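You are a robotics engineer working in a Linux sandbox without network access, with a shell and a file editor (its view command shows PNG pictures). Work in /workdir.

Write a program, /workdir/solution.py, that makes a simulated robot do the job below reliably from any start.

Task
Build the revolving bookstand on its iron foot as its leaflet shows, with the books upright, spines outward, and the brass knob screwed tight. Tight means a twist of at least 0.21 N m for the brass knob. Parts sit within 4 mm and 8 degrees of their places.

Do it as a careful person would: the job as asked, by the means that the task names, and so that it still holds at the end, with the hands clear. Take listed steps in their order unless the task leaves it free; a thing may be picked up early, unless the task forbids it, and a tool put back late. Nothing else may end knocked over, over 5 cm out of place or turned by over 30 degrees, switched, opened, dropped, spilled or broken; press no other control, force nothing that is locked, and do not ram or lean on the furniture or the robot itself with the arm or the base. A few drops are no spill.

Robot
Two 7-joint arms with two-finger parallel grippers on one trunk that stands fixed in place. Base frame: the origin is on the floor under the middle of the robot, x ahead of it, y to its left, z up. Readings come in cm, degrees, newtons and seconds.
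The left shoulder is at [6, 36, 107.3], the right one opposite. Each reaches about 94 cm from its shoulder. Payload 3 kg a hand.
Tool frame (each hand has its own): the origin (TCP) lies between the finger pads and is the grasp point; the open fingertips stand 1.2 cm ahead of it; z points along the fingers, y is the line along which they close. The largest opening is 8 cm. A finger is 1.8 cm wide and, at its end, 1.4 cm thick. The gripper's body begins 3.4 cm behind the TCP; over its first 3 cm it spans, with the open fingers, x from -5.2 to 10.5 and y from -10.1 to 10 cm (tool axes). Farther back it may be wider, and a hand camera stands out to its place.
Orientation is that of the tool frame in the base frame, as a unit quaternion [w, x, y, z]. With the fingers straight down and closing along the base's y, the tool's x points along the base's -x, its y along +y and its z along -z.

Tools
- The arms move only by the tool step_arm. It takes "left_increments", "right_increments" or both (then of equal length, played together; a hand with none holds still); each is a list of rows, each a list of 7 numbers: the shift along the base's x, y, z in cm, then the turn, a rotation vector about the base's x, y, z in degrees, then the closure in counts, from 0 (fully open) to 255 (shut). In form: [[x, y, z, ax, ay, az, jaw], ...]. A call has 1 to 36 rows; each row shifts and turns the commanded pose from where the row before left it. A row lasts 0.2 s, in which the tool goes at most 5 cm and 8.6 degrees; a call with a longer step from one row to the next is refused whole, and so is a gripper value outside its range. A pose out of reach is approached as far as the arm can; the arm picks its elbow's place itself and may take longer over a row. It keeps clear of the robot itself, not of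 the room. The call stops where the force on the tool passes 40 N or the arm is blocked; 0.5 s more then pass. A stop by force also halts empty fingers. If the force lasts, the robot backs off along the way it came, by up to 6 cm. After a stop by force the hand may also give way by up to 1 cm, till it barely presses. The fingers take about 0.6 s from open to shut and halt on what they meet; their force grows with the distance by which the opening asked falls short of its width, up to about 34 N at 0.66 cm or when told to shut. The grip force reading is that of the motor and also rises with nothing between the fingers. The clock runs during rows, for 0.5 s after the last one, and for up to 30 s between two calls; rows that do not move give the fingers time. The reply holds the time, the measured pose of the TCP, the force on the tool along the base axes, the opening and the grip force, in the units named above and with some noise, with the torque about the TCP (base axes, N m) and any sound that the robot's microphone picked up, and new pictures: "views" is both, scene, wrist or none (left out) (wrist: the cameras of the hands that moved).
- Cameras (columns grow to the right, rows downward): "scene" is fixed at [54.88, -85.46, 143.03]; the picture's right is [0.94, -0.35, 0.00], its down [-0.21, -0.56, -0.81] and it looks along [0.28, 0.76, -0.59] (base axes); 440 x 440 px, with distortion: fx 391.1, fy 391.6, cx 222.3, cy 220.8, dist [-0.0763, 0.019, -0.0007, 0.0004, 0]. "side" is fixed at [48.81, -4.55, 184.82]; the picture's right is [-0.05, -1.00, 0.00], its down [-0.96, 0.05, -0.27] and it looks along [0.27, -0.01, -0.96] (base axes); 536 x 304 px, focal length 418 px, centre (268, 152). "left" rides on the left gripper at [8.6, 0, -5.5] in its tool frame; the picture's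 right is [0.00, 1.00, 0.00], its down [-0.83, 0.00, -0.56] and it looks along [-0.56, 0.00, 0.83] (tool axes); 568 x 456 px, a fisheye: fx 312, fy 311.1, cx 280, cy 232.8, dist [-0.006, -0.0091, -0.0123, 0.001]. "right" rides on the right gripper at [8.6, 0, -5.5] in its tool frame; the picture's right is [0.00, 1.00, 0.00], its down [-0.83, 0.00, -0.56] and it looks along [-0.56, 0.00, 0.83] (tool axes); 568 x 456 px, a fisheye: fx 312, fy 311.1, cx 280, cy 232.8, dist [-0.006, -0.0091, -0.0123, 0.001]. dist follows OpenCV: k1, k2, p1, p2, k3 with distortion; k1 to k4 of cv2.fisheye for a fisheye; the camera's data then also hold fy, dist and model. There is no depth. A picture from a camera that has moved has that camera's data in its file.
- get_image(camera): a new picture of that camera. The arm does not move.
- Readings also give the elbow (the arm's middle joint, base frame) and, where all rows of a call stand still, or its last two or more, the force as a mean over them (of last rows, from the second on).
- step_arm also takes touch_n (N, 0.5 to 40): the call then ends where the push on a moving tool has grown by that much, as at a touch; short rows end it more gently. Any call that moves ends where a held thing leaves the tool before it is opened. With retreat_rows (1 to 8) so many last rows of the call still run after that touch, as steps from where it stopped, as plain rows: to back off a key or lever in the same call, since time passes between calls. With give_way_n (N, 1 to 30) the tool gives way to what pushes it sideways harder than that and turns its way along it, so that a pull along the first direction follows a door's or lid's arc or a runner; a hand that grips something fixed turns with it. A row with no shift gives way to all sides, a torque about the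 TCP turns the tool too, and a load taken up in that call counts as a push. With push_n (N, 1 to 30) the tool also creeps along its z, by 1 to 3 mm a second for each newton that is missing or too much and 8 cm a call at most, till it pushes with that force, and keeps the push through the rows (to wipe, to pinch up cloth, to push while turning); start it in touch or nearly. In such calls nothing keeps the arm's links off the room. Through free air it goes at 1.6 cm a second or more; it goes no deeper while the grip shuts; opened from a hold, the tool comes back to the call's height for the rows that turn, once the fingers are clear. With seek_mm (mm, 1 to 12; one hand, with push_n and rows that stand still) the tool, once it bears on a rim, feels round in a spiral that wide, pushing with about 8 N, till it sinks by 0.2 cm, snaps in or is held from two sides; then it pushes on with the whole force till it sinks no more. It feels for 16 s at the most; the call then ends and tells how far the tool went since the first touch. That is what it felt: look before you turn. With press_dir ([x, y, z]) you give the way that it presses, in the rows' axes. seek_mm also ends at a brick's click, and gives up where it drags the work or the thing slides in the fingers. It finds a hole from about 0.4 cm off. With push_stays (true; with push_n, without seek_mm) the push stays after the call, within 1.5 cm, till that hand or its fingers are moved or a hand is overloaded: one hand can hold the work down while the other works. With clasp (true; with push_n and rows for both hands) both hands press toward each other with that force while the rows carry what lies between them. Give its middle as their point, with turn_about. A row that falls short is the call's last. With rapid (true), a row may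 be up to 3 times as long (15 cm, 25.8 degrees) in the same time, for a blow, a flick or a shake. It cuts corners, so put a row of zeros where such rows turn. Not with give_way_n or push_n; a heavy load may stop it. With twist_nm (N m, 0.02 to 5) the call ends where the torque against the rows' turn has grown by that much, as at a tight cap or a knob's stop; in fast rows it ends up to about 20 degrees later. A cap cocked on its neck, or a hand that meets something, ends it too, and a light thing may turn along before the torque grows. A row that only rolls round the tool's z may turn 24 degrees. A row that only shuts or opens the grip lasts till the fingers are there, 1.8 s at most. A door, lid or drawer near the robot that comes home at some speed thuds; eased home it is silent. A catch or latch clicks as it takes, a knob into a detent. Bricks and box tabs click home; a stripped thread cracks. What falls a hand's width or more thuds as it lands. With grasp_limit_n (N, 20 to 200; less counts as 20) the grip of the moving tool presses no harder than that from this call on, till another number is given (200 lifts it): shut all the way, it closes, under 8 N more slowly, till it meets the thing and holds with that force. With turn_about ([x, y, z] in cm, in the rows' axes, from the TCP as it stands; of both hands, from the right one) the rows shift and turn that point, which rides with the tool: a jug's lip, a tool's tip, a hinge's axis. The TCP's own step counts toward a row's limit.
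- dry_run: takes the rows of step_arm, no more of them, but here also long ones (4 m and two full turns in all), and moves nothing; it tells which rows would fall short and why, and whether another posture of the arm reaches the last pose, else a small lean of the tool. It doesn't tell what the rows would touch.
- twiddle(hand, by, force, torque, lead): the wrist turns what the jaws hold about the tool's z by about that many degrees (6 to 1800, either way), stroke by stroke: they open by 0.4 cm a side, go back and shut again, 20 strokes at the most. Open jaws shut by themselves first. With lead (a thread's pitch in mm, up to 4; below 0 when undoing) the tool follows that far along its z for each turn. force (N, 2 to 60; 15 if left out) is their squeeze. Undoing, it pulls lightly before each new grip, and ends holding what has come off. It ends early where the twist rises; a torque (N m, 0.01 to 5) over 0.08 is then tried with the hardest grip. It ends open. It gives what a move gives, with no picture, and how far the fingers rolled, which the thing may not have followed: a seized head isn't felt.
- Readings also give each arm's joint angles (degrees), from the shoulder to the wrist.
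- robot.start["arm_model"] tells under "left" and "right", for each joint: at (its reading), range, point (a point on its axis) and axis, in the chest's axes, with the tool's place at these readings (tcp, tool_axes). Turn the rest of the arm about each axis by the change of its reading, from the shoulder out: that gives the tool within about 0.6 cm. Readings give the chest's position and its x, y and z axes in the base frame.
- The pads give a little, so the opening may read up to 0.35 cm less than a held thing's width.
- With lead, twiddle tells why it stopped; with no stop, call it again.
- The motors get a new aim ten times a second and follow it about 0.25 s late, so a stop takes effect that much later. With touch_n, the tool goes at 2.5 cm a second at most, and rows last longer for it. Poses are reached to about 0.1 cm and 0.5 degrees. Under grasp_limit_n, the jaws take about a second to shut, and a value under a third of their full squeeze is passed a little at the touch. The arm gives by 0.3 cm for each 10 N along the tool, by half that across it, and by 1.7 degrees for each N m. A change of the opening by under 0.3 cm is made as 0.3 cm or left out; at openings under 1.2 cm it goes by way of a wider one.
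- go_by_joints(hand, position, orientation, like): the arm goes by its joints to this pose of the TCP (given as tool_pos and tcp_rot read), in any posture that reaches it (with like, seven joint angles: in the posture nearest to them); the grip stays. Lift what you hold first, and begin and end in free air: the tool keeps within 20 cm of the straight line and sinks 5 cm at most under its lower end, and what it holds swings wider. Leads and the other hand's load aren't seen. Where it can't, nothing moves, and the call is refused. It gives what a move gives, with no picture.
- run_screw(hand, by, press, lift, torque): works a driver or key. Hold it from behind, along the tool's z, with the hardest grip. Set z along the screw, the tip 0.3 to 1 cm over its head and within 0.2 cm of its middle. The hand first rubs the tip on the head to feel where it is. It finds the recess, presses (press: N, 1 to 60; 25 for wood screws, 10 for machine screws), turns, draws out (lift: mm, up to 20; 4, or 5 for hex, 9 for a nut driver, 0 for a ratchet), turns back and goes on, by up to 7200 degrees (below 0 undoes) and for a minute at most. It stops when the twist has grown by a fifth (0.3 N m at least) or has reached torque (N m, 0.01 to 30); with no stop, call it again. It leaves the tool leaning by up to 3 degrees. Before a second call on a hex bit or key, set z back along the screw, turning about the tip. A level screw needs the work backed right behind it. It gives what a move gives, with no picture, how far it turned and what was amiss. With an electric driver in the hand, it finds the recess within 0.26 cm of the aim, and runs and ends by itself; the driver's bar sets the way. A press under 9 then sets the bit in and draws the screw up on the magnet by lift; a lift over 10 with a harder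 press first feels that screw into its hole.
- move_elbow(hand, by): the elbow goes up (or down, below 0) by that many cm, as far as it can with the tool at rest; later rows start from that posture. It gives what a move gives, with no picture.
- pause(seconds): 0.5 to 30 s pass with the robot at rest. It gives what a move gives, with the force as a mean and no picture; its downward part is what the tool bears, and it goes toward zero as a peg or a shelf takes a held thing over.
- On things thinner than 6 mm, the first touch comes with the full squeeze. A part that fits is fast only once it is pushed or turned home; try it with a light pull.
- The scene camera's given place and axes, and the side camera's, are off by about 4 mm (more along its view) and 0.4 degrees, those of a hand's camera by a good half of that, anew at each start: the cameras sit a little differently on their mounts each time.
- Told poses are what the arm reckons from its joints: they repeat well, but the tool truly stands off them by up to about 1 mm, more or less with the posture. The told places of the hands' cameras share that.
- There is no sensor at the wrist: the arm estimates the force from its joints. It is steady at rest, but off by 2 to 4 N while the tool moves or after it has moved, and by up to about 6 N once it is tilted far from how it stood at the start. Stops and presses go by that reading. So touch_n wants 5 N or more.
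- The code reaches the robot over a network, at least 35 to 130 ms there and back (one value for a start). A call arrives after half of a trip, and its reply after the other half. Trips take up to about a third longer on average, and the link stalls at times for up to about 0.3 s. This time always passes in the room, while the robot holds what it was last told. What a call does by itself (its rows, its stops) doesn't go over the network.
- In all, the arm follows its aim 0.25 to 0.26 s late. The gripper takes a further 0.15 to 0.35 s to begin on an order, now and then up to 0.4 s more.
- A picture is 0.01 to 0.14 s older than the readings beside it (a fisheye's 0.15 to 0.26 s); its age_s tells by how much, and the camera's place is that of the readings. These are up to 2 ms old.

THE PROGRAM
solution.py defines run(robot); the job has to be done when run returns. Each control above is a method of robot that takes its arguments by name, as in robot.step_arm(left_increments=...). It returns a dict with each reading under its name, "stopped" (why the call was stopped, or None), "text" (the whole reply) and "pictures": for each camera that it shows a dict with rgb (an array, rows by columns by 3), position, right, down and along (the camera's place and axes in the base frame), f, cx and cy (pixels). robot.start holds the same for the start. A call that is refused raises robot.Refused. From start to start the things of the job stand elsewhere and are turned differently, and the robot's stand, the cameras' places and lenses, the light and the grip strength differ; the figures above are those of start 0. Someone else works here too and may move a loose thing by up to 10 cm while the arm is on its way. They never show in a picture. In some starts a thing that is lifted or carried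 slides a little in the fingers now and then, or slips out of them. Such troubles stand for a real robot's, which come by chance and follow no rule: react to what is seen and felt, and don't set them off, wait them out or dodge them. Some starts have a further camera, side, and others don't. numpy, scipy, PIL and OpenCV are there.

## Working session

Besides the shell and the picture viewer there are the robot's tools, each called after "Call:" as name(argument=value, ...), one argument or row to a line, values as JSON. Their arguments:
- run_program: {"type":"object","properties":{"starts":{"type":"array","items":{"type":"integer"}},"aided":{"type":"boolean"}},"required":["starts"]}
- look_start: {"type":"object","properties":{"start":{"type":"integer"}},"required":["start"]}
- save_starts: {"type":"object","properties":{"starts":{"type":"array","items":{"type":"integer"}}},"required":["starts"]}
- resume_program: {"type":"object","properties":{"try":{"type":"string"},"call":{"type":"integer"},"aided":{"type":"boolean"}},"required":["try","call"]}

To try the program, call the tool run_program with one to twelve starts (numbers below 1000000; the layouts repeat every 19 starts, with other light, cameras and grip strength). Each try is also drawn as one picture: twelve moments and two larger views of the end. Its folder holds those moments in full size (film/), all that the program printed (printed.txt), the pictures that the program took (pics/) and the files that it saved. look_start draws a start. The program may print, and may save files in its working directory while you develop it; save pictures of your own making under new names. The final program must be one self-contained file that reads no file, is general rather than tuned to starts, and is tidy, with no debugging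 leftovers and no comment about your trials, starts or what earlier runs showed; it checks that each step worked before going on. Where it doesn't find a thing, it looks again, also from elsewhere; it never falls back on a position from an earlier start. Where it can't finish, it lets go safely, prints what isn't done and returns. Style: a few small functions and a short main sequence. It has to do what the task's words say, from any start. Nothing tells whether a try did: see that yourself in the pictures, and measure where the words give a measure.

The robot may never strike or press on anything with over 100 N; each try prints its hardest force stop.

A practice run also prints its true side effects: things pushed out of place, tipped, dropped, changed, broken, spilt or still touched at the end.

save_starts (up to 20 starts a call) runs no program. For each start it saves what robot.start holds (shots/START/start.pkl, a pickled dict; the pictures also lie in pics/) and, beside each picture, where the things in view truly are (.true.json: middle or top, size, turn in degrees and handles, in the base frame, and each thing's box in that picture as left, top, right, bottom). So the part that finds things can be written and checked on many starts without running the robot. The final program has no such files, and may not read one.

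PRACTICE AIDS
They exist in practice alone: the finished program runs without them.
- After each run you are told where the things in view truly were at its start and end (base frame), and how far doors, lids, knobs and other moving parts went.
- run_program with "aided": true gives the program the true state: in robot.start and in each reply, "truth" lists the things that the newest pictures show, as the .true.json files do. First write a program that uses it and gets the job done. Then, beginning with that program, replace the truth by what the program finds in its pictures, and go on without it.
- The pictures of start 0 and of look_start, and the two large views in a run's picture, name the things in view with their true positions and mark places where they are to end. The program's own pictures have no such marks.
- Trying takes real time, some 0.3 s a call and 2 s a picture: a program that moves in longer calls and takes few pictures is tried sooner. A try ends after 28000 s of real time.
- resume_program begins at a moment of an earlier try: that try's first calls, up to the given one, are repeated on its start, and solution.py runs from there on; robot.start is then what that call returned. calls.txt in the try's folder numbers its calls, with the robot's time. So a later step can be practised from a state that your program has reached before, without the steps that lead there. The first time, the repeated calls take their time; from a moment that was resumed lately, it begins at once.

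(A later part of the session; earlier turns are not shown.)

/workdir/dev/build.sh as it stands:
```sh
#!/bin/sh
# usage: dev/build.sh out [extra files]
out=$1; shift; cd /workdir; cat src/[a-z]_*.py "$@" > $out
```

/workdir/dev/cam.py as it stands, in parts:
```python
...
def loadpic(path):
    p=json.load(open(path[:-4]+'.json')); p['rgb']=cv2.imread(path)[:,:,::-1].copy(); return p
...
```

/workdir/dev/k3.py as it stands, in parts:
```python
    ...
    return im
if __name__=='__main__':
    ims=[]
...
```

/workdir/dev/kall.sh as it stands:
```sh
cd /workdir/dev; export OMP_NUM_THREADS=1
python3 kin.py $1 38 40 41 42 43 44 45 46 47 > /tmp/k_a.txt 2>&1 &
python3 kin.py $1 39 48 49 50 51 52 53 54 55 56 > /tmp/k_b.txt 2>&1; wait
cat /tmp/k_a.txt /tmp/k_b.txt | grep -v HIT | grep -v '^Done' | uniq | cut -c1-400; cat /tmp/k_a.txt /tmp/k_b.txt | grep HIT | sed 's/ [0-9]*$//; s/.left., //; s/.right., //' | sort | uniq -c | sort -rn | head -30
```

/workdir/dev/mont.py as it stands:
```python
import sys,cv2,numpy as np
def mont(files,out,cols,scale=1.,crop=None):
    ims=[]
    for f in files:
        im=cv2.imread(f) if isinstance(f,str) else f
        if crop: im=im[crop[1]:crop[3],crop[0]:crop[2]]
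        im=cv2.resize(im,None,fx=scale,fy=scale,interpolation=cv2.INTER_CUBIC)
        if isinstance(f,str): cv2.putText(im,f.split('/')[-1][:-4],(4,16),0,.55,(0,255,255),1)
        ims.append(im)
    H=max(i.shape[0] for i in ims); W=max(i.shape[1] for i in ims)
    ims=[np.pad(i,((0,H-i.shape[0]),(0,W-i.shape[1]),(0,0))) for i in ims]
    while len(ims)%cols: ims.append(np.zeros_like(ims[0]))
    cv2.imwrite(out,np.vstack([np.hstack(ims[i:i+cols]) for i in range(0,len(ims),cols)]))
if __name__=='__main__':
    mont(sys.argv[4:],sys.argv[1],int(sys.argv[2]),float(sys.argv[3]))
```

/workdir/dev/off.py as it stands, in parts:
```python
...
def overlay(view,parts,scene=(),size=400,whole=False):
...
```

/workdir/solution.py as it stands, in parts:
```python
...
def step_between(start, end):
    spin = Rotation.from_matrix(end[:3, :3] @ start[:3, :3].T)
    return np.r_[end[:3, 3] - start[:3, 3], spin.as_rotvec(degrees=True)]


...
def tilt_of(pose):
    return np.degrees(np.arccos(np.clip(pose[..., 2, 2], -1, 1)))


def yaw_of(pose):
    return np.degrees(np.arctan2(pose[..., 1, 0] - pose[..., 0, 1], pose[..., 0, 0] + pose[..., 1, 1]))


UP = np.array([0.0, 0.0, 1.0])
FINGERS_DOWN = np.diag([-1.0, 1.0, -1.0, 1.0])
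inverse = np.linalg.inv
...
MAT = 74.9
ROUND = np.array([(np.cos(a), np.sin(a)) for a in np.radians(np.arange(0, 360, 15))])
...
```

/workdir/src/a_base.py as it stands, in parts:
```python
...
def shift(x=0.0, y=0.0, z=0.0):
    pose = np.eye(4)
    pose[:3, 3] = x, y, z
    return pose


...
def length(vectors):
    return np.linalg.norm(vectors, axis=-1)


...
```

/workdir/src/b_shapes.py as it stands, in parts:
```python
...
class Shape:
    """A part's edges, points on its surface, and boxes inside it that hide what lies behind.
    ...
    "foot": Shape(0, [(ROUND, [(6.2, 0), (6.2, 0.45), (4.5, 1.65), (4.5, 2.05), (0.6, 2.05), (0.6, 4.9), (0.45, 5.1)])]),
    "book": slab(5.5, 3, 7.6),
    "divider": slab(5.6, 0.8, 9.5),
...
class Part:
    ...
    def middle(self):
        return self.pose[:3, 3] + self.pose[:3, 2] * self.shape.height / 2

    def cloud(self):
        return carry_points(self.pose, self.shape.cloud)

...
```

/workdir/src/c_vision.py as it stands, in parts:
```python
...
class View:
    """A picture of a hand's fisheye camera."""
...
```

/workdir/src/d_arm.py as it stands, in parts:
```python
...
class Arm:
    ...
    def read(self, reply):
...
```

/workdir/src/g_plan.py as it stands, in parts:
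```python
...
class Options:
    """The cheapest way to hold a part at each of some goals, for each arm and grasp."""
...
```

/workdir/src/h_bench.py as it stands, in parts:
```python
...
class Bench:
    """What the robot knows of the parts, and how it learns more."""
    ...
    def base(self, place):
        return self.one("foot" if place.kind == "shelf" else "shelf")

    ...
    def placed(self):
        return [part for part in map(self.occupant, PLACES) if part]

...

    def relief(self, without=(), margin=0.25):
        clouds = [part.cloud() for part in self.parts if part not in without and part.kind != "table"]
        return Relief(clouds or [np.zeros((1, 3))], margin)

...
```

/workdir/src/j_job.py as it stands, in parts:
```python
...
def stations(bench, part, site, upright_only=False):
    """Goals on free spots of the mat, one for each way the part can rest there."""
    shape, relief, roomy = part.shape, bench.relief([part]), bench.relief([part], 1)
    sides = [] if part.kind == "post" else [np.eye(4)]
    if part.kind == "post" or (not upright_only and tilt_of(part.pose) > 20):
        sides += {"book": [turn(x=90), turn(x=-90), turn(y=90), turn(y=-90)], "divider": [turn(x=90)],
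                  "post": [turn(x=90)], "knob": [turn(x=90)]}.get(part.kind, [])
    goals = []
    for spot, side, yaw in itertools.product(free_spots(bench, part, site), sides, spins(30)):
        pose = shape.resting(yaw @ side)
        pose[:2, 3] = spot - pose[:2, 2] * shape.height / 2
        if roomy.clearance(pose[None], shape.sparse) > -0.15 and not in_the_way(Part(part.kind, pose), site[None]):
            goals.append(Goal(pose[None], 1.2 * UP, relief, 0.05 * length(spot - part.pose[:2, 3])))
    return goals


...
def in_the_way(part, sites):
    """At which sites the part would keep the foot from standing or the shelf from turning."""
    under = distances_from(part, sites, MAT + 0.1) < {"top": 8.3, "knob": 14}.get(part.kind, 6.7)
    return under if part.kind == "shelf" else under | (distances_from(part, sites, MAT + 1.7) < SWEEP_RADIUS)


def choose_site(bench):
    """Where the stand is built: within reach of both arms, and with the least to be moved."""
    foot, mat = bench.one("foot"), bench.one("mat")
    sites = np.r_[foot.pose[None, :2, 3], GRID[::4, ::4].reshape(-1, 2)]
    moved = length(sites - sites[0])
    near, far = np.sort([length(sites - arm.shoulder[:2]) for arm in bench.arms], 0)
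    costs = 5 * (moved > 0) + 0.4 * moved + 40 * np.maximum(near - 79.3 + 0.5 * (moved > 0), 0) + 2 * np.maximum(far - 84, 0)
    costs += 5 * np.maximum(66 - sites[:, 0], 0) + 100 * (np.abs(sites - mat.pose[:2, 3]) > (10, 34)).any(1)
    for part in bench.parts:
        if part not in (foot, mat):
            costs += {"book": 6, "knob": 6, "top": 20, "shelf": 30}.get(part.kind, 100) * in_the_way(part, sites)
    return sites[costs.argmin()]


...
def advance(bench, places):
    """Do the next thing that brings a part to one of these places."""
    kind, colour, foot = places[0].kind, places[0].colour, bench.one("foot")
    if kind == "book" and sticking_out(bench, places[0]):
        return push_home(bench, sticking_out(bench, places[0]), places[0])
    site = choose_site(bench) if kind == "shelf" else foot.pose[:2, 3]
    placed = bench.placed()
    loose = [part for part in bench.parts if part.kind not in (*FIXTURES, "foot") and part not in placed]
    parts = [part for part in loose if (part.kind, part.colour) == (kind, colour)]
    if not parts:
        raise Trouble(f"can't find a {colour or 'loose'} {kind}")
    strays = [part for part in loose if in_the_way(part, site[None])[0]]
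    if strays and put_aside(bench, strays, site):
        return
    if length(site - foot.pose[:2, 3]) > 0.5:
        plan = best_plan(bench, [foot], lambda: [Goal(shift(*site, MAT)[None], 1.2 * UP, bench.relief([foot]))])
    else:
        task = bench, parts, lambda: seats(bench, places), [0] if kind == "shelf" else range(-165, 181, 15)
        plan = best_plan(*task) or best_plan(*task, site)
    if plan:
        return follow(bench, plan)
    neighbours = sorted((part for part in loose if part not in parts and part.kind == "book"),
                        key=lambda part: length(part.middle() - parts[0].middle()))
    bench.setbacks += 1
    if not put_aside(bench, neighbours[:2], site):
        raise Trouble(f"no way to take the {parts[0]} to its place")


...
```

View /workdir/v/a.png

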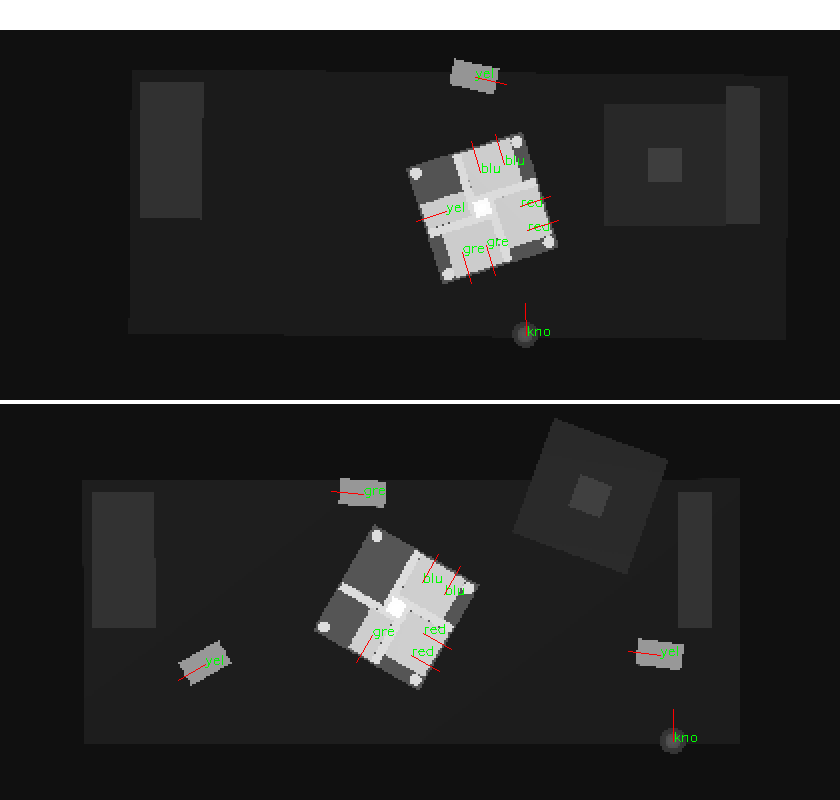

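```bash
cd /workdir; cat > dev/sub.py <<'EOF'
def sub(path,old,new):
    path='/workdir/src/'+path+'.py' if '.' not in path else path
    s=open(path).read(); assert s.count(old)==1,(path,s.count(old),old); open(path,'w').write(s.replace(old,new))
def cut(path,a,b,new):
    path='/workdir/src/'+path+'.py' if '.' not in path else path
    s=open(path).read(); i=s.index(a); j=s.index(b,i+1) if b else len(s); open(path,'w').write(s[:i]+new+s[j:])
EOF
PYTHONPATH=$PYTHONPATH:dev python3 - <<'EOF'
from sub import *
sub('b_shapes','''    "book": slab''','''    "stand": Shape(0, [(ROUND, [(9, 2), (9, 12.8)])]),
    "book": slab''')
sub('h_bench','''    def relief(self, without=(), margin=0.25):
        clouds = [part.cloud() for part in self.parts if part not in without and part.kind != "table"]
''','''    def relief(self, without=(), margin=0.25, site=None):
        """The relief of the parts, and of the finished stand if its site is given."""
        parts = self.parts if site is None else [*self.parts, Part("stand", shift(*site, MAT))]
        clouds = [part.cloud() for part in parts if part not in without and part.kind != "table"]
''')
sub('j_job','part.shape, bench.relief([part]), bench.relief([part], 1)','part.shape, bench.relief([part], site=site), bench.relief([part], 1)')
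sub('j_job','''{"top": 8.3, "knob": 14}.get(part.kind, 6.7)''','''(8.3 if part.kind == "top" else 6.7)''')
sub('j_job','''def choose_site(bench):''','''def shut_in(bench, parts, site):
    """Those of the parts that the finished stand would keep the hands from."""
    relief = bench.relief([part for part in bench.parts if part.kind not in FIXTURES], site=site)
    return [part for part in parts if part.kind != "shelf" and length(part.middle()[:2] - site) < 24
            and np.isinf(Options(bench.arms, part.kind, [Goal(part.pose[None], UP, relief)], True).costs).all()]


def choose_site(bench):''')
sub('j_job','''    strays = [part for part in loose if in_the_way(part, site[None])[0]]
''','''    strays = [part for part in loose if in_the_way(part, site[None])] + shut_in(bench, loose, site)
''')
EOF
sh dev/kall.sh
```

```text
38 cpu 33 sim 946 carried 240 calls 394 pics 149 site [74.12 -4.19] spins 7 aside ['Ldiv']
40 cpu 39 sim 1018 carried 241 calls 416 pics 153 site [ 73.9  -15.44] spins 7 aside ['Rboo', 'Ldiv']
41 cpu 38 sim 1031 carried 239 calls 425 pics 157 site [78. -4.] spins 9 aside ['Rfoo', 'Ldiv']
42 cpu 39 sim 1076 carried 274 calls 452 pics 165 site [ 69. -15.] spins 5 aside ['Rboo', 'Rfoo', 'Ldiv', 'Rboo', 'Rboo']
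43 cpu 55 sim 1137 carried 253 calls 473 pics 173 site [78. -4.] spins 11 aside ['Rboo', 'Rfoo', 'Ldiv', 'Rboo', 'Rboo']
44 cpu 51 sim 991 carried 247 calls 413 pics 157 site [76.28  0.57] spins 9 aside ['Ldiv', 'Rkno']
45 cpu 53 sim 1075 carried 253 calls 455 pics 167 site [78. -7.] spins 8 aside ['Rboo', 'Rfoo', 'Ldiv', 'Rboo', 'Rboo']
46 cpu 45 sim 1093 carried 247 calls 449 pics 165 site [78. -4.] spins 11 aside ['Rfoo', 'Rboo', 'Rkno']
47 cpu 48 sim 1024 carried 252 calls 423 pics 159 site [77.77 -2.24] spins 8 aside ['Ldiv', 'Lboo', 'Rboo']
39 cpu 52 sim 1088 carried 268 calls 452 pics 167 site [79. -7.] spins 8 aside ['Rfoo', 'Ldiv', 'Lboo', 'Lboo', 'Rkno']
48 cpu 36 sim 1028 carried 273 calls 421 pics 155 site [78. -5.] spins 6 aside ['Rkno', 'Rfoo', 'Lboo']
49 cpu 44 sim 1123 carried 263 calls 468 pics 171 site [78. -5.] spins 12 aside ['Rboo', 'Rtop', 'Rfoo', 'Ldiv']
50 cpu 43 sim 1147 carried 274 calls 481 pics 173 site [77. -2.] spins 6 aside ['Rfoo', 'Rboo', 'Lboo']
51 cpu 48 sim 1060 carried 241 calls 448 pics 163 site [78. -7.] spins 10 aside ['Rfoo', 'Ldiv', 'Lboo']
52 cpu 40 sim 1007 carried 254 calls 417 pics 157 site [73.93 -4.67] spins 7 aside ['Lboo', 'Lboo', 'Ldiv']
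53 cpu 47 sim 1041 carried 256 calls 436 pics 165 site [76. -9.] spins 5 aside ['Rboo', 'Rfoo', 'Ldiv', 'Rboo', 'Lboo', 'Lkno']
54 cpu 40 sim 995 carried 245 calls 414 pics 157 site [78.  4.] spins 7 aside ['Lfoo', 'Ldiv', 'Rkno']
55 cpu 54 sim 1060 carried 256 calls 448 pics 163 site [78.41 -6.4 ] spins 10 aside ['Ldiv', 'Lboo', 'Rboo']
56 cpu 34 sim 994 carried 241 calls 408 pics 151 site [76.84 -3.58] spins 8 aside ['Ldiv']
      6     HIT ('carry>travel', 'unreachable', 'span')
      4     HIT ('tour>park', 'unreachable', 'bend')
      4     HIT ('screw_on>steady_stand>travel', 'unreachable', 'bend')
      3     HIT ('pick>travel', 'unreachable', 'span')
      3     HIT ('pick>travel', 'unreachable', 'bend')
      3     HIT ('carry>travel', 'unreachable', 'bend')
      1     HIT ('tour>park', 'unreachable', 'bend', 'roll')
      1     HIT ('screw_on>steady_stand>travel', 'unreachable', 'bend', 'roll')
      1     HIT ('pick>travel', 'unreachable', 'roll')
```

```bash
cd /workdir
cat > dev/log.py <<'EOF'


# ======== DEV LOGGING ========
import pickle as _pk, traceback as _tb, time as _time, sys as _sys
np.set_printoptions(precision=2, suppress=True, linewidth=200)
_L = open("log.txt", "w"); _S = {"t": 0, "call": 0, "pic": 0, "depth": 0, "bench": None, "snaps": [], "truth": []}
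def _log(*a):
    _L.write("%4.0f c%d %s%s\n" % (_S["t"], _S["call"], " " * _S["depth"], " ".join(map(str, a)))); _L.flush()
def _pp(p):
    return "[%.2f %.2f %.2f y%.1f t%.1f]" % (*p[:3, 3], yaw_of(p) if p[2, 2] > -.5 else yaw_of(p @ FINGERS_DOWN), min(tilt_of(p), 180 - tilt_of(p)))
def _snap(tag, view=None):
    b = _S["bench"]
    _S["snaps"].append(dict(tag=tag, call=_S["call"], pic=_S["pic"], t=_S["t"], parts=[(q.kind, q.pose, q.colour, q.support, q.misfits.copy()) for q in b.parts], truth=_S["truth"],
        arms={a.side: dict(mount=a.mount, pose=a.pose, opening=a.opening, hold=a.hold, load=b.parts.index(a.load) if a.load in b.parts else None) for a in b.arms}))
class _Robot:
    def __init__(s, r):
        s.r, s.Refused, s.start = r, r.Refused, dict(r.start)
        if "_ARM_MODEL" in globals(): s.start.setdefault("arm_model", _ARM_MODEL)
    def __getattr__(s, name):
        def call(**k):
            rep = getattr(s.r, name)(**k); _S["call"] += 1
            _S["t"] = rep.get("time", _S["t"]) or _S["t"]
            if rep.get("truth"): _S["truth"] = rep["truth"]
            if name == "get_image":
                _S["pic"] += 1; _S.setdefault("pics", []).append(dict(call=_S["call"], side=k["camera"], hand={a.side: (a.pose, a.opening) for a in _S["bench"].arms}[k["camera"]]))
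            elif name == "step_arm":
                side = "left" if "left_increments" in k else "right"
                heard = [l for l in rep["text"].split("\n") if "heard" in l]
                if rep["stopped"] or heard or _S.get("verbose"): _log("  *", side[0], len(k[side + "_increments"]), rep["stopped"] or "", *heard, rep[side + "_tool_pos"], "F", rep[side + "_ft_force"], "o", rep[side + "_opening"])
            else:
                _log("  *", name, k, rep["stopped"], [l for l in rep["text"].split("\n") if "heard" in l or "roll" in l])
            return rep
        return call
def _wrap(owner, name, before=None, after=None):
    f = getattr(owner, name) if owner else globals()[name]
    def g(*a, **k):
        if before: _log(name, before(*a, **k))
        _S["depth"] += 1
        try: r = f(*a, **k)
        except Trouble as e:
            if before and not getattr(e, "logged", 0): e.logged = 1; _log("!!", name, e)
            raise
        finally: _S["depth"] -= 1
        if after: _log(" ->", name, after(r, *a, **k)); _snap(name)
        return r
    setattr(owner, name, g) if owner else globals().__setitem__(name, g)
def _truth(q):
    T = _S["truth"]; T = T["things"] if isinstance(T, dict) else T
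    c = [x for x in T if q.kind in x["name"]]
    if not c: return ""
    x = min(c, key=lambda x: length(q.middle() - x["centre"])); d = q.middle() - x["centre"]
    return "T%s" % d if length(d) < 3 else ""
def _desc(q): return "%s %s s%.2f/%.0f %s" % (q, _pp(q.pose), q.support, q.seen, _truth(q))
def _hold(arm):
    if not arm.load: return ""
    return "dhold %s" % np.round(np.r_[(arm.hold - _S["hold0"])[:3, 3], step_between(_S["hold0"], arm.hold)[3:]], 2)
def _rel(bench, arm, base):
    places = [p for p in PLACES if p.kind == arm.load.kind]
    r = min((inverse(base.pose @ p.pose) @ arm.load.pose for p in places), key=lambda r: length(r[:2, 3]))
    return "rel %s" % _pp(r)
def _pick_after(r, bench, plan):
    _S["hold0"] = plan.arm.hold
    return "%s o%.2f %s" % (r, plan.arm.opening, _pp(plan.arm.pose))
_wrap(None, "follow", lambda b, p: "%s %s %s cost %.1f %s -> %s" % (p.arm.side, p.part, "SPIN %d" % p.spin if p.spin else "PLACE" if p.goal.place else "ASIDE", p.cost, _pp(p.part.pose), _pp(p.pose)))
_wrap(None, "pick", lambda b, p: "w%.1f" % p.width, _pick_after)
_wrap(None, "look_at_load", None, lambda r, b, a: "s%.2f/%.0f %s" % (a.load.support, a.load.seen, _hold(a)))
_wrap(None, "sight", None, lambda r, b, a, base: "%s | %s" % (_desc(base), _rel(b, a, base)))
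_wrap(None, "steer", None, lambda r, a, pose: "err %s" % step_between(a.load.pose, pose))
if "height_over" in globals(): _wrap(None, "height_over", None, lambda r, b, a, base, seat: "%.2f F%s" % (r[0], a.force))
for _n in ("insert", "slide_in", "push_home", "turn_stand", "screw_on", "set_down", "let_go", "steady_stand"):
    if _n in globals(): _wrap(None, _n, lambda *a, **k: "")
_wrap(Bench, "confirm", None, lambda r, b, a, q, *p: _desc(q))
_wrap(Bench, "recognise", lambda b, v: "%d views" % len(v), lambda r, b, v: "%s placed %d; weak/tilted: %s" % (r, len(b.placed()), "; ".join(_desc(q) for q in b.parts if q.support < SURE - .05 or 2 < tilt_of(q.pose) < 178)))
_init = Bench.__init__
def _binit(self, robot): _init(self, robot); _S["bench"] = self
Bench.__init__ = _binit
_run = run
def run(robot):
    t0 = _time.process_time()
    try: (globals().get("dev_run") or _run)(_Robot(robot))
    except BaseException: _log(_tb.format_exc()); raise
    finally:
        _log("END cpu %.0f pics %d" % (_time.process_time() - t0, _S["pic"]))
        if _S["bench"]: _snap("end")
        _pk.dump(dict(snaps=_S["snaps"], pics=_S.get("pics")), open("state.pkl", "wb"))
EOF
dev/build.sh solution.py dev/log.py; python3 -c "
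import ast;ast.parse(open('solution.py').read())"
```

```text
(no output)
```

Call:
run_program(
  starts=[19],
  aided=true,
)

```text
start 19: the program ran to its end; ended at 825 s after 529 calls; force stops 0; side effects: none; picture: runs/023_start19/film.png
truly, at the start (base frame, cm): iron foot middle [74.1, -4.2, 77.4], turned -142.0 degrees; turning shelf middle [81.0, 15.0, 81.6], turned -88.0 degrees; divider panel middle [73.5, 29.5, 79.8], turned -90.0 degrees; divider panel middle [77.8, 29.5, 79.8], turned -90.0 degrees; divider panel middle [82.1, 29.5, 79.8], turned -90.0 degrees; divider panel middle [86.4, 29.5, 79.8], turned -90.0 degrees; corner post middle [73.5, -42.0, 80.1], turned -90.0 degrees; corner post middle [77.8, -42.0, 80.1], turned -90.0 degrees; corner post middle [82.1, -42.0, 80.1], turned -90.0 degrees; corner post middle [86.4, -42.0, 80.1], turned -90.0 degrees; red miniature book middle [60.0, 12.1, 78.7], turned 31.0 degrees; red miniature book middle [60.6, -32.8, 78.7], turned -90.0 degrees; blue miniature book middle [72.4, -23.7, 78.7], turned 62.0 degrees; blue miniature book middle [69.0, 25.9, 78.7], turned -13.0 degrees; yellow miniature book middle [57.6, -6.2, 78.7], turned 137.0 degrees; yellow miniature book middle [70.3, -32.3, 78.7], turned -177.0 degrees
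truly, at the end (base frame, cm): iron foot middle [73.4, -5.0, 77.4], turned -145.0 degrees; turning shelf middle [73.4, -5.0, 83.6], turned 27.0 degrees; divider panel middle [76.9, -2.1, 82.0], turned -153.0 degrees; divider panel middle [70.6, -1.4, 82.1], turned 117.0 degrees; divider panel middle [76.4, -8.5, 82.0], turned -63.0 degrees; divider panel middle [67.8, 17.8, 79.6], turned -176.0 degrees; corner post middle [73.3, -42.1, 80.1], turned -90.0 degrees; corner post middle [77.6, -42.1, 80.1], turned -90.0 degrees; corner post middle [81.9, -42.1, 80.1], turned -90.0 degrees; corner post middle [86.2, -42.1, 80.1], turned -90.0 degrees; red miniature book middle [59.8, 12.0, 78.7], turned 31.0 degrees; red miniature book middle [60.4, -32.9, 78.7], turned -90.0 degrees; blue miniature book middle [72.2, -23.8, 78.7], turned 62.0 degrees; blue miniature book middle [68.8, 25.8, 78.7], turned -13.0 degrees; yellow miniature book middle [63.3, -25.5, 78.7], turned 30.0 degrees; yellow miniature book middle [70.1, -32.4, 78.7], turned -177.0 degrees
the divider doesn't go into its place
Not in place: shelf, divider, post, post, post, post, blue book, blue book, red book, red book, green book, green book, yellow book, yellow book, top, knob
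```

```bash
cd /workdir; ls runs/023_start19; wc -l runs/023_start19/log.txt; head -100 runs/023_start19/log.txt | cut -c1-190
```

```text
calls.txt
film
film.png
log.txt
pics
printed.txt
solution.py
state.pkl
269 runs/023_start19/log.txt
  50 c28 recognise 12 views
  50 c28  -> recognise True placed 0; weak/tilted: knob [55.86 -27.67 74.47 y-96.3 t17.0] s0.52/129 
  50 c28 follow left shelf PLACE cost 0.3 [81.09 14.98 74.84 y2.0 t0.1] -> [74.17 -4.21 76.93 y-150.6 t0.1]
  77 c30   -> confirm foot [74.20 -4.16 74.93 y-1.1 t0.1] s0.66/120 T[0.1  0.04 0.08]
  77 c30  pick w1.8
  84 c33    -> confirm shelf [80.99 15.00 74.81 y2.0 t0.1] s0.74/162 T[-0.01  0.01 -0.09]
  88 c35   -> pick True o1.79 [80.97 15.05 86.37 y92.3 t0.3]
  90 c37   -> look_at_load s0.74/155 dhold [-0.02  0.06  0.01 -0.01 -0.1  -0.17]
  96 c38  insert 
  97 c40     -> look_at_load s0.76/157 dhold [-0.05  0.13  0.   -0.27  0.06 -0.05]
  97 c40    -> sight foot [74.20 -4.16 74.93 y-1.1 t0.1] s0.66/120 T[0.1  0.04 0.08] | rel [0.08 -0.05 3.85 y-149.9 t0.4]
  98 c42     -> look_at_load s0.75/159 dhold [-0.09  0.12  0.01 -0.23  0.17 -0.12]
  98 c42    -> sight foot [74.20 -4.16 74.93 y-1.1 t0.1] s0.66/120 T[0.1  0.04 0.08] | rel [-0.02 -0.04 3.36 y-149.9 t0.2]
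 104 c47    -> steer err [-0.04 -0.01 -0.06 -0.07  0.03 -0.3 ]
 108 c49    -> height_over -0.06 F[ 0.8  0.3 -1. ]
 110 c52   -> confirm shelf [74.22 -4.10 76.82 y-150.9 t0.1] s0.69/170 T[ 0.12 -0.01 -0.08]
 110 c52 follow left divider PLACE cost 0.1 [73.60 29.48 75.05 y90.2 t0.0] -> [71.09 -0.72 77.23 y119.1 t0.1]
 110 c52  pick w0.8
 118 c56    -> confirm divider [73.58 29.48 75.04 y89.8 t0.0] s0.78/29 T[ 0.08 -0.02 -0.01]
 122 c58   -> pick True o0.74 [73.61 29.49 84.46 y-89.8 t0.4]
 124 c60   -> look_at_load s0.81/25 dhold [-0.05 -0.01  0.02  0.36  0.27  0.35]
 128 c61  insert 
 130 c63     -> look_at_load s0.86/25 dhold [0.03 0.01 0.   0.41 0.47 0.55]
 130 c63    -> sight shelf [74.21 -4.16 76.78 y-150.8 t0.1] s0.72/121 T[ 0.12 -0.07 -0.12] | rel [0.18 -0.03 1.75 y-0.1 t0.3]
 131 c65     -> look_at_load s0.90/25 dhold [ 0.06  0.01 -0.01  0.35  0.58  0.45]
 131 c65    -> sight shelf [74.22 -4.16 76.79 y-150.8 t0.1] s0.74/119 T[ 0.12 -0.07 -0.11] | rel [0.03 0.10 1.20 y0.6 t0.4]
 137 c70    -> steer err [ 0.06 -0.08 -0.02 -0.32 -0.03 -0.12]
 138 c71     * l 6 stopped in row 3 (left hand): the force on the tool changed by as much as was asked; the commanded pose now lies on the row's line, as far along as the tool got [70.97, -0
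 138 c72    -> height_over 0.91 F[ 0.1 -0.1  0.3]
 141 c75     -> look_at_load s0.85/25 dhold [ 0.06  0.03 -0.03  0.31  0.42  0.5 ]
 141 c75    -> sight shelf [74.25 -4.15 76.78 y-150.8 t0.1] s0.77/120 T[ 0.15 -0.06 -0.12] | rel [-0.02 -0.04 1.19 y-0.0 t0.3]
 147 c80    -> steer err [ 0.03  0.07  0.01  0.43 -0.16  0.03]
 149 c82    -> height_over 0.12 F[1.  1.  4.1]
 151 c85   -> confirm divider [71.09 -0.81 77.17 y120.0 t0.1] s0.88/29 T[ 0.09  0.09 -0.08]
 151 c85 follow left divider PLACE cost 0.5 [77.89 29.50 75.06 y90.0 t0.0] -> [70.91 -7.38 77.15 y29.5 t0.1]
 151 c85  pick w0.8
 160 c89    -> confirm divider [77.76 29.48 75.06 y89.8 t0.0] s0.84/29 T[-0.04 -0.02  0.01]
 164 c91   -> pick True o0.74 [77.78 29.48 84.46 y89.8 t0.2]
 165 c93   -> look_at_load s0.79/25 dhold [-0.05 -0.03  0.05  0.26 -0.23 -0.04]
 172 c94  insert 
 173 c96     -> look_at_load s0.88/25 dhold [-0.06 -0.07  0.08  0.49 -0.37  0.08]
 173 c96    -> sight shelf [74.24 -4.10 76.76 y-150.4 t0.1] s0.68/100 T[ 0.13  0.09 -0.14] | rel [-0.02 0.13 1.64 y179.9 t0.2]
 174 c98     -> look_at_load s0.88/26 dhold [-0.07 -0.02  0.07  0.42 -0.42 -0.04]
 174 c98    -> sight shelf [74.22 -4.08 76.76 y-150.5 t0.1] s0.70/97 T[ 0.12  0.12 -0.14] | rel [-0.03 -0.00 1.20 y-180.0 t0.3]
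 180 c103    -> steer err [ 0.05 -0.01 -0.04 -0.09 -0.44 -0.15]
 182 c105    -> height_over 0.05 F[0.7 1.  2.7]
 185 c108   -> confirm divider [70.87 -7.20 77.16 y29.8 t0.0] s0.90/29 T[ 0.07  0.1  -0.09]
 185 c108 follow left divider SPIN 15 cost 4.4 [82.18 29.48 75.07 y89.7 t0.0] -> [76.63 -0.17 77.17 y-135.4 t0.0]
 185 c108  turn_stand 
 185 c108   pick w1.8
 198 c113     -> confirm shelf [74.16 -4.12 76.79 y-150.5 t0.0] s0.81/140 T[ 0.06  0.08 -0.11]
 202 c115    -> pick True o1.79 [74.21 -4.12 88.25 y29.5 t0.6]
 207 c119 follow left divider PLACE cost 0.0 [82.18 29.48 75.07 y89.7 t0.0] -> [76.58 -0.24 77.19 y-135.5 t0.1]
 207 c119  pick w0.8
 216 c123    -> confirm divider [82.07 29.47 75.06 y89.8 t0.0] s0.83/29 T[-0.03 -0.03  0.01]
 220 c125   -> pick True o0.74 [82.05 29.48 84.46 y89.8 t0.3]
 222 c127   -> look_at_load s0.76/26 dhold [-0.09  0.01 -0.01  0.37  0.07  0.45]
 231 c129  insert 
 232 c131     -> look_at_load s0.87/26 dhold [-0.05 -0.   -0.03  0.57 -0.41  0.48]
 232 c131    -> sight shelf [74.20 -4.24 76.76 y-135.4 t0.1] s0.81/104 T[-0.01 -0.03 -0.14] | rel [0.17 0.11 1.77 y179.6 t0.5]
 234 c133     -> look_at_load s0.86/26 dhold [-0.04  0.   -0.05  0.56 -0.44  0.3 ]
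 234 c133    -> sight shelf [74.20 -4.28 76.76 y-135.4 t0.1] s0.82/102 T[-0.01 -0.07 -0.14] | rel [0.07 0.05 1.28 y179.8 t0.1]
 239 c138    -> steer err [-0.03 -0.04  0.02  0.11  0.07 -0.15]
 241 c140    -> height_over 0.15 F[0.1 0.9 4. ]
 244 c143   -> confirm divider [76.59 -0.35 77.17 y-135.7 t0.1] s0.90/29 T[-0.02 -0.04 -0.08]
 244 c143 follow left divider ASIDE cost 17.7 [86.47 29.47 75.07 y90.0 t0.0] -> [64.25 18.75 74.90 y-0.0 t0.0]
 244 c143  pick w5.6
 252 c147    -> confirm divider [86.42 29.42 75.04 y89.7 t0.0] s0.79/29 T[ 0.03 -0.08 -0.01]
 257 c149   -> pick True o5.60 [86.33 29.41 83.63 y179.8 t15.1]
 258 c151   -> look_at_load s0.85/31 dhold [-0.07  0.06  0.09  0.06  0.29 -0.46]
 270 c154  set_down 
 270 c155    -> look_at_load s0.76/31 dhold [-0.12  0.    0.09  0.39 -0.22 -0.24]
 275 c160    -> confirm divider [64.27 18.65 74.87 y0.4 t0.1] s0.70/37 T[-0.03 -0.06 -0.08]
 275 c160 follow right divider PLACE cost 1.3 [64.27 18.65 74.87 y0.4 t0.1] -> [78.11 -6.68 77.17 y134.7 t0.1]
 275 c160  pick w0.8
 287 c164    -> confirm divider [64.40 18.72 74.86 y0.3 t0.0] s0.84/33 T[0.1  0.02 0.01]
 291 c166   -> pick True o0.72 [64.40 18.72 84.38 y0.7 t0.3]
 292 c168   -> look_at_load s0.82/25 dhold [-0.04 -0.08  0.06  0.61  0.1   0.13]
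 302 c172  insert 
 304 c173     * r 3 stopped in row 2 (right hand): the force on the tool changed by as much as was asked; the commanded pose now lies on the row's line, as far along as the tool got [78.74, 
 304 c174     -> look_at_load s0.42/25 dhold [ 0.01 -0.14  0.06  0.99  0.32  0.27]
 304 c174    -> sight shelf [74.08 -4.38 76.76 y-134.2 t0.1] s0.29/82 T[ 0.27 -0.07 -0.34] | rel [0.91 0.29 1.97 y178.2 t1.2]
 305 c175     * r 3 stopped in row 2 (right hand): the force on the tool changed by as much as was asked; the commanded pose now lies on the row's line, as far along as the tool got [78.7, -
 305 c176     -> look_at_load s0.41/25 dhold [-0.67 -0.09  0.61  0.88 -5.36  0.34]
 305 c176    -> sight shelf [74.06 -4.41 76.77 y-134.1 t0.1] s0.28/89 T[ 0.15  0.   -0.33] | rel [0.11 0.42 1.32 y178.7 t4.9]
 306 c177      * r 3 stopped in row 3 (right hand): the force on the tool changed by as much as was asked; the commanded pose now lies on the row's line, as far along as the tool got [78.25,
 307 c178      * r 3 stopped in row 3 (right hand): the force on the tool changed by as much as was asked; the commanded pose now lies on the row's line, as far along as the tool got [78.2, 
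 309 c179      * r 3 stopped in row 3 (right hand): the force on the tool changed by as much as was asked; the commanded pose now lies on the row's line, as far along as the tool got [78.18,
 310 c180      * r 3 stopped in row 3 (right hand): the force on the tool changed by as much as was asked; the commanded pose now lies on the row's line, as far along as the tool got [78.16,
 311 c181      * r 3 stopped in row 3 (right hand): the force on the tool changed by as much as was asked; the commanded pose now lies on the row's line, as far along as the tool got [78.2, 
 311 c181    -> steer err [-0.49 -0.2  -0.31 -0.62  0.85  0.63]
 312 c182     * r 6 stopped in row 5 (right hand): the force on the tool changed by as much as was asked; the commanded pose now lies on the row's line, as far along as the tool got [78.41, 
 312 c183    -> height_over 1.02 F[3.7 1.8 0.6]
 315 c185     * r 3 stopped in row 2 (right hand): the force on the tool changed by as much as was asked; the commanded pose now lies on the row's line, as far along as the tool got [78.26, 
 315 c186     -> look_at_load s0.56/26 dhold [-0.79 -0.11  0.61  0.73 -5.93  0.07]
 315 c186    -> sight shelf [74.06 -4.47 76.78 y-134.3 t0.1] s0.37/89 T[ 0.05 -0.06 -0.22] | rel [0.04 0.73 1.99 y178.9 t1.2]
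 316 c187      * r 3 stopped in row 2 (right hand): the force on the tool changed by as much as was asked; the commanded pose now lies on the row's line, as far along as the tool got [78.26,
 317 c188      * r 3 stopped in row 2 (right hand): the force on the tool changed by as much as was asked; the commanded pose now lies on the row's line, as far along as the tool got [78.22,
 318 c189      * r 3 stopped in row 2 (right hand): the force on the tool changed by as much as was asked; the commanded pose now lies on the row's line, as far along as the tool got [78.23,
 319 c190      * r 3 stopped in row 2 (right hand): the force on the tool changed by as much as was asked; the commanded pose now lies on the row's line, as far along as the tool got [78.19,
```

View /workdir/runs/023_start19/film.png

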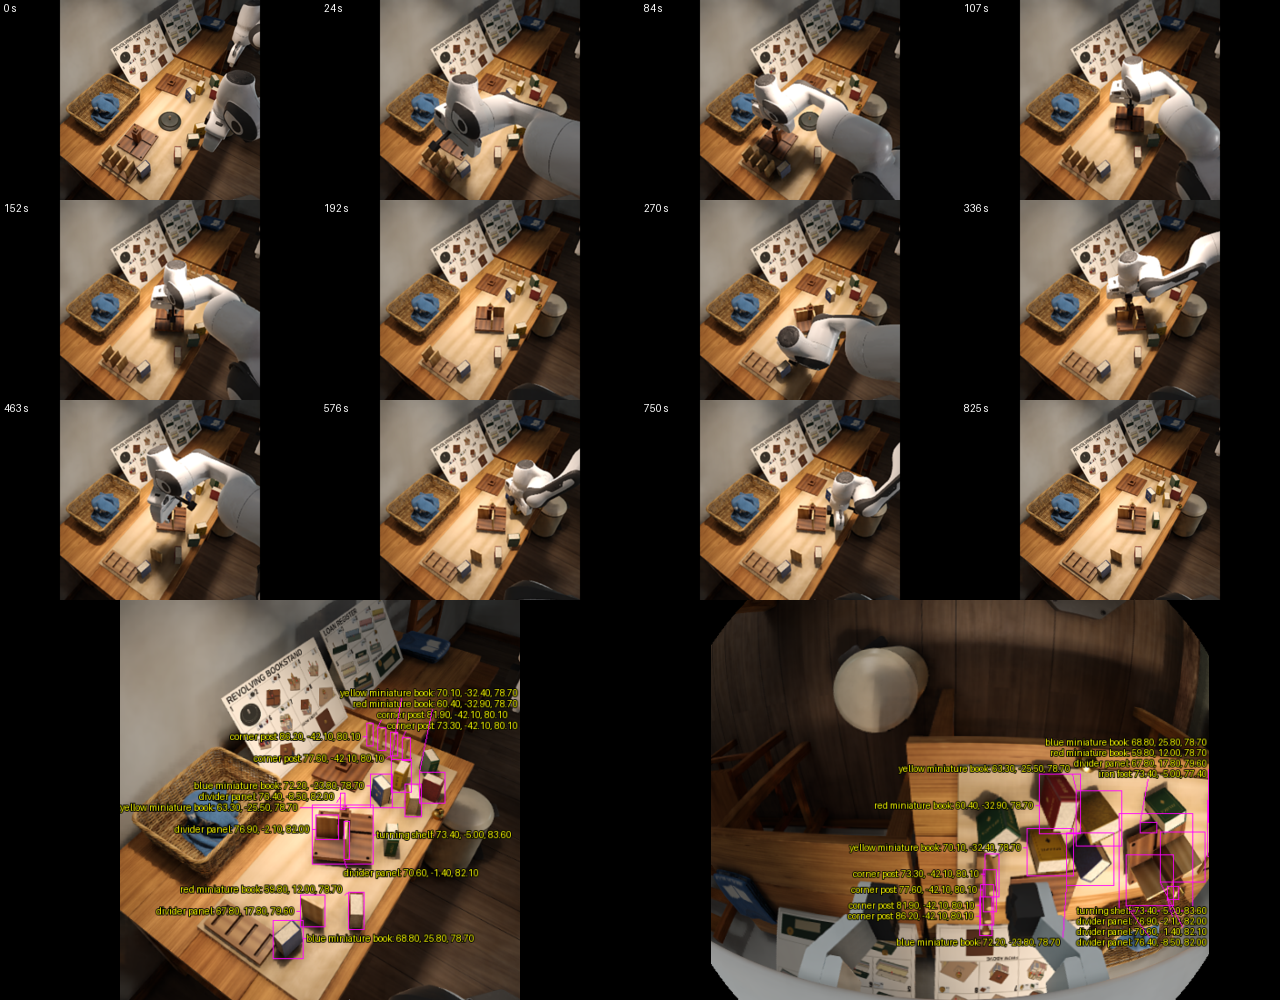

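```bash
cd /workdir; sed -i 's/rep\["stopped"\] or "", \*heard/(rep["stopped"] or "").split("; the commanded")[0].replace("the force on the tool changed by as much as was asked","TOUCH").replace("stopped in ",""), *heard/' dev/log.py; cat > dev/lg.sh <<'EOF'
#!/bin/sh
# usage: lg.sh run [pattern-exclude]  -> compact log
sed 's/the force on the tool changed by as much as was asked; the commanded pose now lies on the row.s line, as far along as the tool got/TOUCH/; s/stopped in //; s/ ([a-z]* hand)://; s/  */ /g' /workdir/runs/$1*/log.txt | cut -c1-${W:-200}
EOF
chmod +x dev/lg.sh; dev/lg.sh 023 | sed -n '78,84p;200,269p' | grep -v "look_at_load\|steer\|TOUCH.*TOUCH" | cut -c1-230| head -60; ls runs/023_start19/pics | sed -n '1,12p;100,104p'; sed -n 165,175p runs/023_start19/calls.txt
```

```text
 302 c172 insert 
 304 c173 * r 3 row 2 TOUCH [78.74, -7.12, 88.72] F [2.0, 2.0, -0.1] o 0.78
 304 c174 -> sight shelf [74.08 -4.38 76.76 y-134.2 t0.1] s0.29/82 T[ 0.27 -0.07 -0.34] | rel [0.91 0.29 1.97 y178.2 t1.2]
 305 c175 * r 3 row 2 TOUCH [78.7, -6.99, 88.64] F [3.1, 2.5, 0.2] o 0.78
 587 c397 -> pick True o3.00 [63.33 -19.68 81.40 y60.3 t0.3]
 595 c400 set_down 
 600 c406 -> confirm yellow book [64.31 -18.51 74.89 y-149.2 t0.0] s0.57/35 T[-0.19 -0.11 -0.01]
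 600 c406 follow right yellow book ASIDE cost 2.8 [64.31 -18.51 74.89 y-149.2 t0.0] -> [64.25 -18.50 74.90 y-60.0 t0.0]
 600 c406 pick w3.0
 609 c410 -> confirm yellow book [64.75 -18.17 74.88 y-150.1 t0.0] s0.64/35 T[ 0.25 0.23 -0.02]
 613 c412 -> pick True o3.00 [66.17 -17.38 81.40 y30.0 t0.0]
 619 c415 set_down 
 625 c421 -> confirm yellow book [64.30 -18.62 74.90 y-60.0 t0.0] s0.62/35 T[-0.1 0.18 -0. ]
 625 c421 follow right yellow book ASIDE cost 3.9 [64.30 -18.62 74.90 y-60.0 t0.0] -> [63.25 -25.50 74.90 y-60.0 t0.0]
 625 c421 pick w3.0
 634 c425 -> confirm yellow book [64.45 -18.70 74.87 y-59.0 t0.0] s0.54/35 T[ 0.05 0.1 -0.03]
 639 c427 -> pick True o3.00 [64.47 -18.68 81.32 y-59.1 t15.0]
 643 c430 set_down 
 648 c436 -> confirm yellow book [63.35 -25.59 74.90 y-60.1 t0.0] s0.64/35 T[ 0.05 -0.1 -0. ]
 648 c436 follow right green book ASIDE cost 2.6 [57.59 1.26 74.85 y-143.6 t0.1] -> [62.00 -9.75 74.90 y-0.0 t0.0]
 648 c436 pick w3.0
 656 c440 -> confirm green book [57.54 1.29 74.81 y-143.3 t0.1] s0.74/35 
 660 c442 -> pick True o3.00 [57.52 1.28 81.24 y36.7 t0.3]
 668 c445 set_down 
 673 c451 -> confirm green book [62.01 -9.75 74.88 y-0.7 t0.0] s0.67/35 
 673 c451 follow right green book ASIDE cost 3.2 [62.01 -9.75 74.88 y-0.7 t0.0] -> [62.00 -9.75 74.90 y-150.0 t0.0]
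 673 c451 pick w3.0
 684 c455 -> confirm green book [62.11 -9.69 74.83 y-0.1 t0.0] s0.71/35 
 688 c457 -> pick True o3.00 [63.79 -9.64 81.35 y-0.1 t0.3]
 697 c460 set_down 
 702 c466 -> confirm green book [62.27 -9.70 74.90 y-149.6 t0.0] s0.66/35 
 702 c466 follow left green book ASIDE cost 4.9 [62.27 -9.70 74.90 y-149.6 t0.0] -> [62.00 -9.75 74.90 y30.0 t0.0]
 702 c466 pick w3.0
 717 c470 -> confirm green book [62.29 -9.78 74.90 y-149.7 t0.0] s0.71/35 
 721 c472 -> pick True o2.98 [60.21 -11.11 81.99 y-149.6 t0.5]
 730 c475 set_down 
 735 c481 -> confirm green book [61.81 -9.68 74.89 y30.2 t0.0] s0.53/35 
 735 c481 follow right green book ASIDE cost 2.9 [61.81 -9.68 74.89 y30.2 t0.0] -> [63.50 -16.00 74.90 y-150.0 t0.0]
 735 c481 pick w3.0
 747 c486 -> confirm green book [61.92 -9.59 74.85 y30.9 t0.0] s0.71/35 
 752 c488 -> pick True o3.00 [61.91 -9.64 81.21 y31.1 t0.2]
 760 c491 set_down 
 765 c497 -> confirm green book [63.41 -15.98 74.88 y-150.1 t0.0] s0.66/35 
 765 c497 follow right green book ASIDE cost 1.9 [63.41 -15.98 74.88 y-150.1 t0.0] -> [62.00 -10.00 74.90 y-30.0 t0.0]
 765 c497 pick w3.0
 774 c501 -> confirm green book [63.48 -15.87 74.85 y-150.1 t0.0] s0.62/35 
 778 c503 -> pick True o3.00 [63.54 -15.92 81.23 y29.8 t0.3]
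 786 c507 set_down 
 792 c513 -> confirm green book [61.96 -9.93 74.89 y-29.9 t0.0] s0.69/35 
 792 c513 follow right green book ASIDE cost 4.8 [61.96 -9.93 74.89 y-29.9 t0.0] -> [62.00 -10.00 74.90 y120.0 t0.0]
 792 c513 pick w3.0
 802 c517 -> confirm green book [62.18 -9.97 74.86 y-29.5 t0.0] s0.65/35 
 806 c519 -> pick True o2.93 [62.20 -10.06 83.37 y-29.2 t14.9]
 814 c522 set_down 
 820 c528 -> confirm green book [61.93 -9.91 74.91 y119.9 t0.0] s0.66/35 
 824 c529 END cpu 47 pics 137
000_left.json
000_left.png
000_right.json
000_right.png
000_scene.json
000_scene.png
000_side.json
000_side.png
005_left.json
005_left.png
007_left.json
007_left.png
195_right.png
199_right.json
199_right.png
206_right.json
206_right.png
165 289.4 s step_arm
166 290.6 s step_arm
167 291.9 s step_arm
168 292.0 s get_image
169 294.0 s step_arm
170 294.9 s step_arm
171 299.6 s step_arm
172 302.2 s step_arm
173 303.5 s step_arm
174 303.5 s get_image
175 304.8 s step_arm
```

```bash
cd /workdir; cat > dev/rep.py <<'EOF'
"""replay helpers: R=Run('023'); R.view(call); R.bench(call)"""
from off import *
class Run:
    def __init__(s,name):
        s.dir=glob.glob(f'/workdir/runs/{name}*')[0]; d=pickle.load(open(s.dir+'/state.pkl','rb')); s.snaps,s.pics=d['snaps'],d['pics']
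    def snap(s,call): return [x for x in s.snaps if x['call']<=call][-1]
    def bench(s,call):
        x=s.snap(call); B=Bench(FakeRobot)
        for k,p,c,sup,m in x['parts']:
            q=Part(k,p); q.colour,q.support,q.misfits=c,sup,m.copy(); B.parts.append(q)
        for a in B.arms:
            d=x['arms'][a.side]; a.mount,a.pose,a.aim,a.opening,a.hold=d['mount'],d['pose'],d['pose'],d['opening'],d['hold']; a.load=None if d['load'] is None else B.parts[d['load']]
        return B
    def view(s,call,B):
        p=next(p for p in s.pics if p['call']==call); a=next(a for a in B.arms if a.side==p['side']); a.pose,a.opening=p['hand']
        f=glob.glob(f"{s.dir}/pics/*{call+s.offset():03d}_{p['side']}.png")[0]
        return View(loadpic(f),a)
    def offset(s): return 0
    def calls(s,a,b): return [p['call'] for p in s.pics if a<=p['call']<=b]
def tile(ims,cols):
    ims=[i for i in ims if i is not None]; h=max(i.shape[0] for i in ims); w=max(i.shape[1] for i in ims)
    ims=[np.pad(i,((0,h-i.shape[0]),(0,w-i.shape[1]),(0,0))) for i in ims]+[np.zeros((h,w,3),np.uint8)]*(-len(ims)%cols)
    return np.vstack([np.hstack(ims[i:i+cols]) for i in range(0,len(ims),cols)])
if __name__=='__main__':
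    R=Run(sys.argv[1]); ims=[]; kinds=sys.argv[2].split(',')
    for c in map(int,sys.argv[3:]):
        B=R.bench(c); v=R.view(c,B); parts=[q for q in B.parts if q.kind in kinds or ('load' in kinds and q is v.arm.load) or ('all' in kinds and q.kind not in('table','mat'))]
        im=overlay(v,parts,B.parts,568,whole=True) if 'zoom' not in kinds else overlay(v,parts,B.parts,500)
        if im is not None: cv2.putText(im,str(c),(5,20),0,.7,(0,255,255),2); ims.append(im)
    cv2.imwrite('/workdir/v/a.png',tile(ims,2 if len(ims)<5 else 3))
EOF
cd dev; python3 rep.py 023 shelf,divider 168 174 176 186; ./lg.sh 023 | grep -n "recognise\|!!\|let_go"
```

```text
1: 50 c28 recognise 12 views
2: 50 c28 -> recognise True placed 0; weak/tilted: knob [55.86 -27.67 74.47 y-96.3 t17.0] s0.52/129 
168: 437 c311 !! insert the divider doesn't go into its place
169: 437 c311 let_go 
171: 501 c347 recognise 12 views
172: 501 c347 -> recognise True placed 3; weak/tilted: knob [55.74 -27.67 74.46 y-90.7 t17.0] s0.51/177 ; divider [70.45 -1.74 77.22 y117.7 t0.2] s0.36/289 T[-0.16 -0.33 -0.13]Traceback (most recent call last):
  File "/workdir/dev/rep.py", line 27, in <module>
    B=R.bench(c); v=R.view(c,B); parts=[q for q in B.parts if q.kind in kinds or ('load' in kinds and q is v.arm.load) or ('all' in kinds and q.kind not in('table','mat'))]
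                    ~~~~~~^^^^^
  File "/workdir/dev/rep.py", line 16, in view
    f=glob.glob(f"{s.dir}/pics/*{call+s.offset():03d}_{p['side']}.png")[0]
      ~~~~~~~~~~~~~~~~~~~~~~~~~~~~~~~~~~~~~~~~~~~~~~~~~~~~~~~~~~~~~~~~~^^^
IndexError: list index out of range
```

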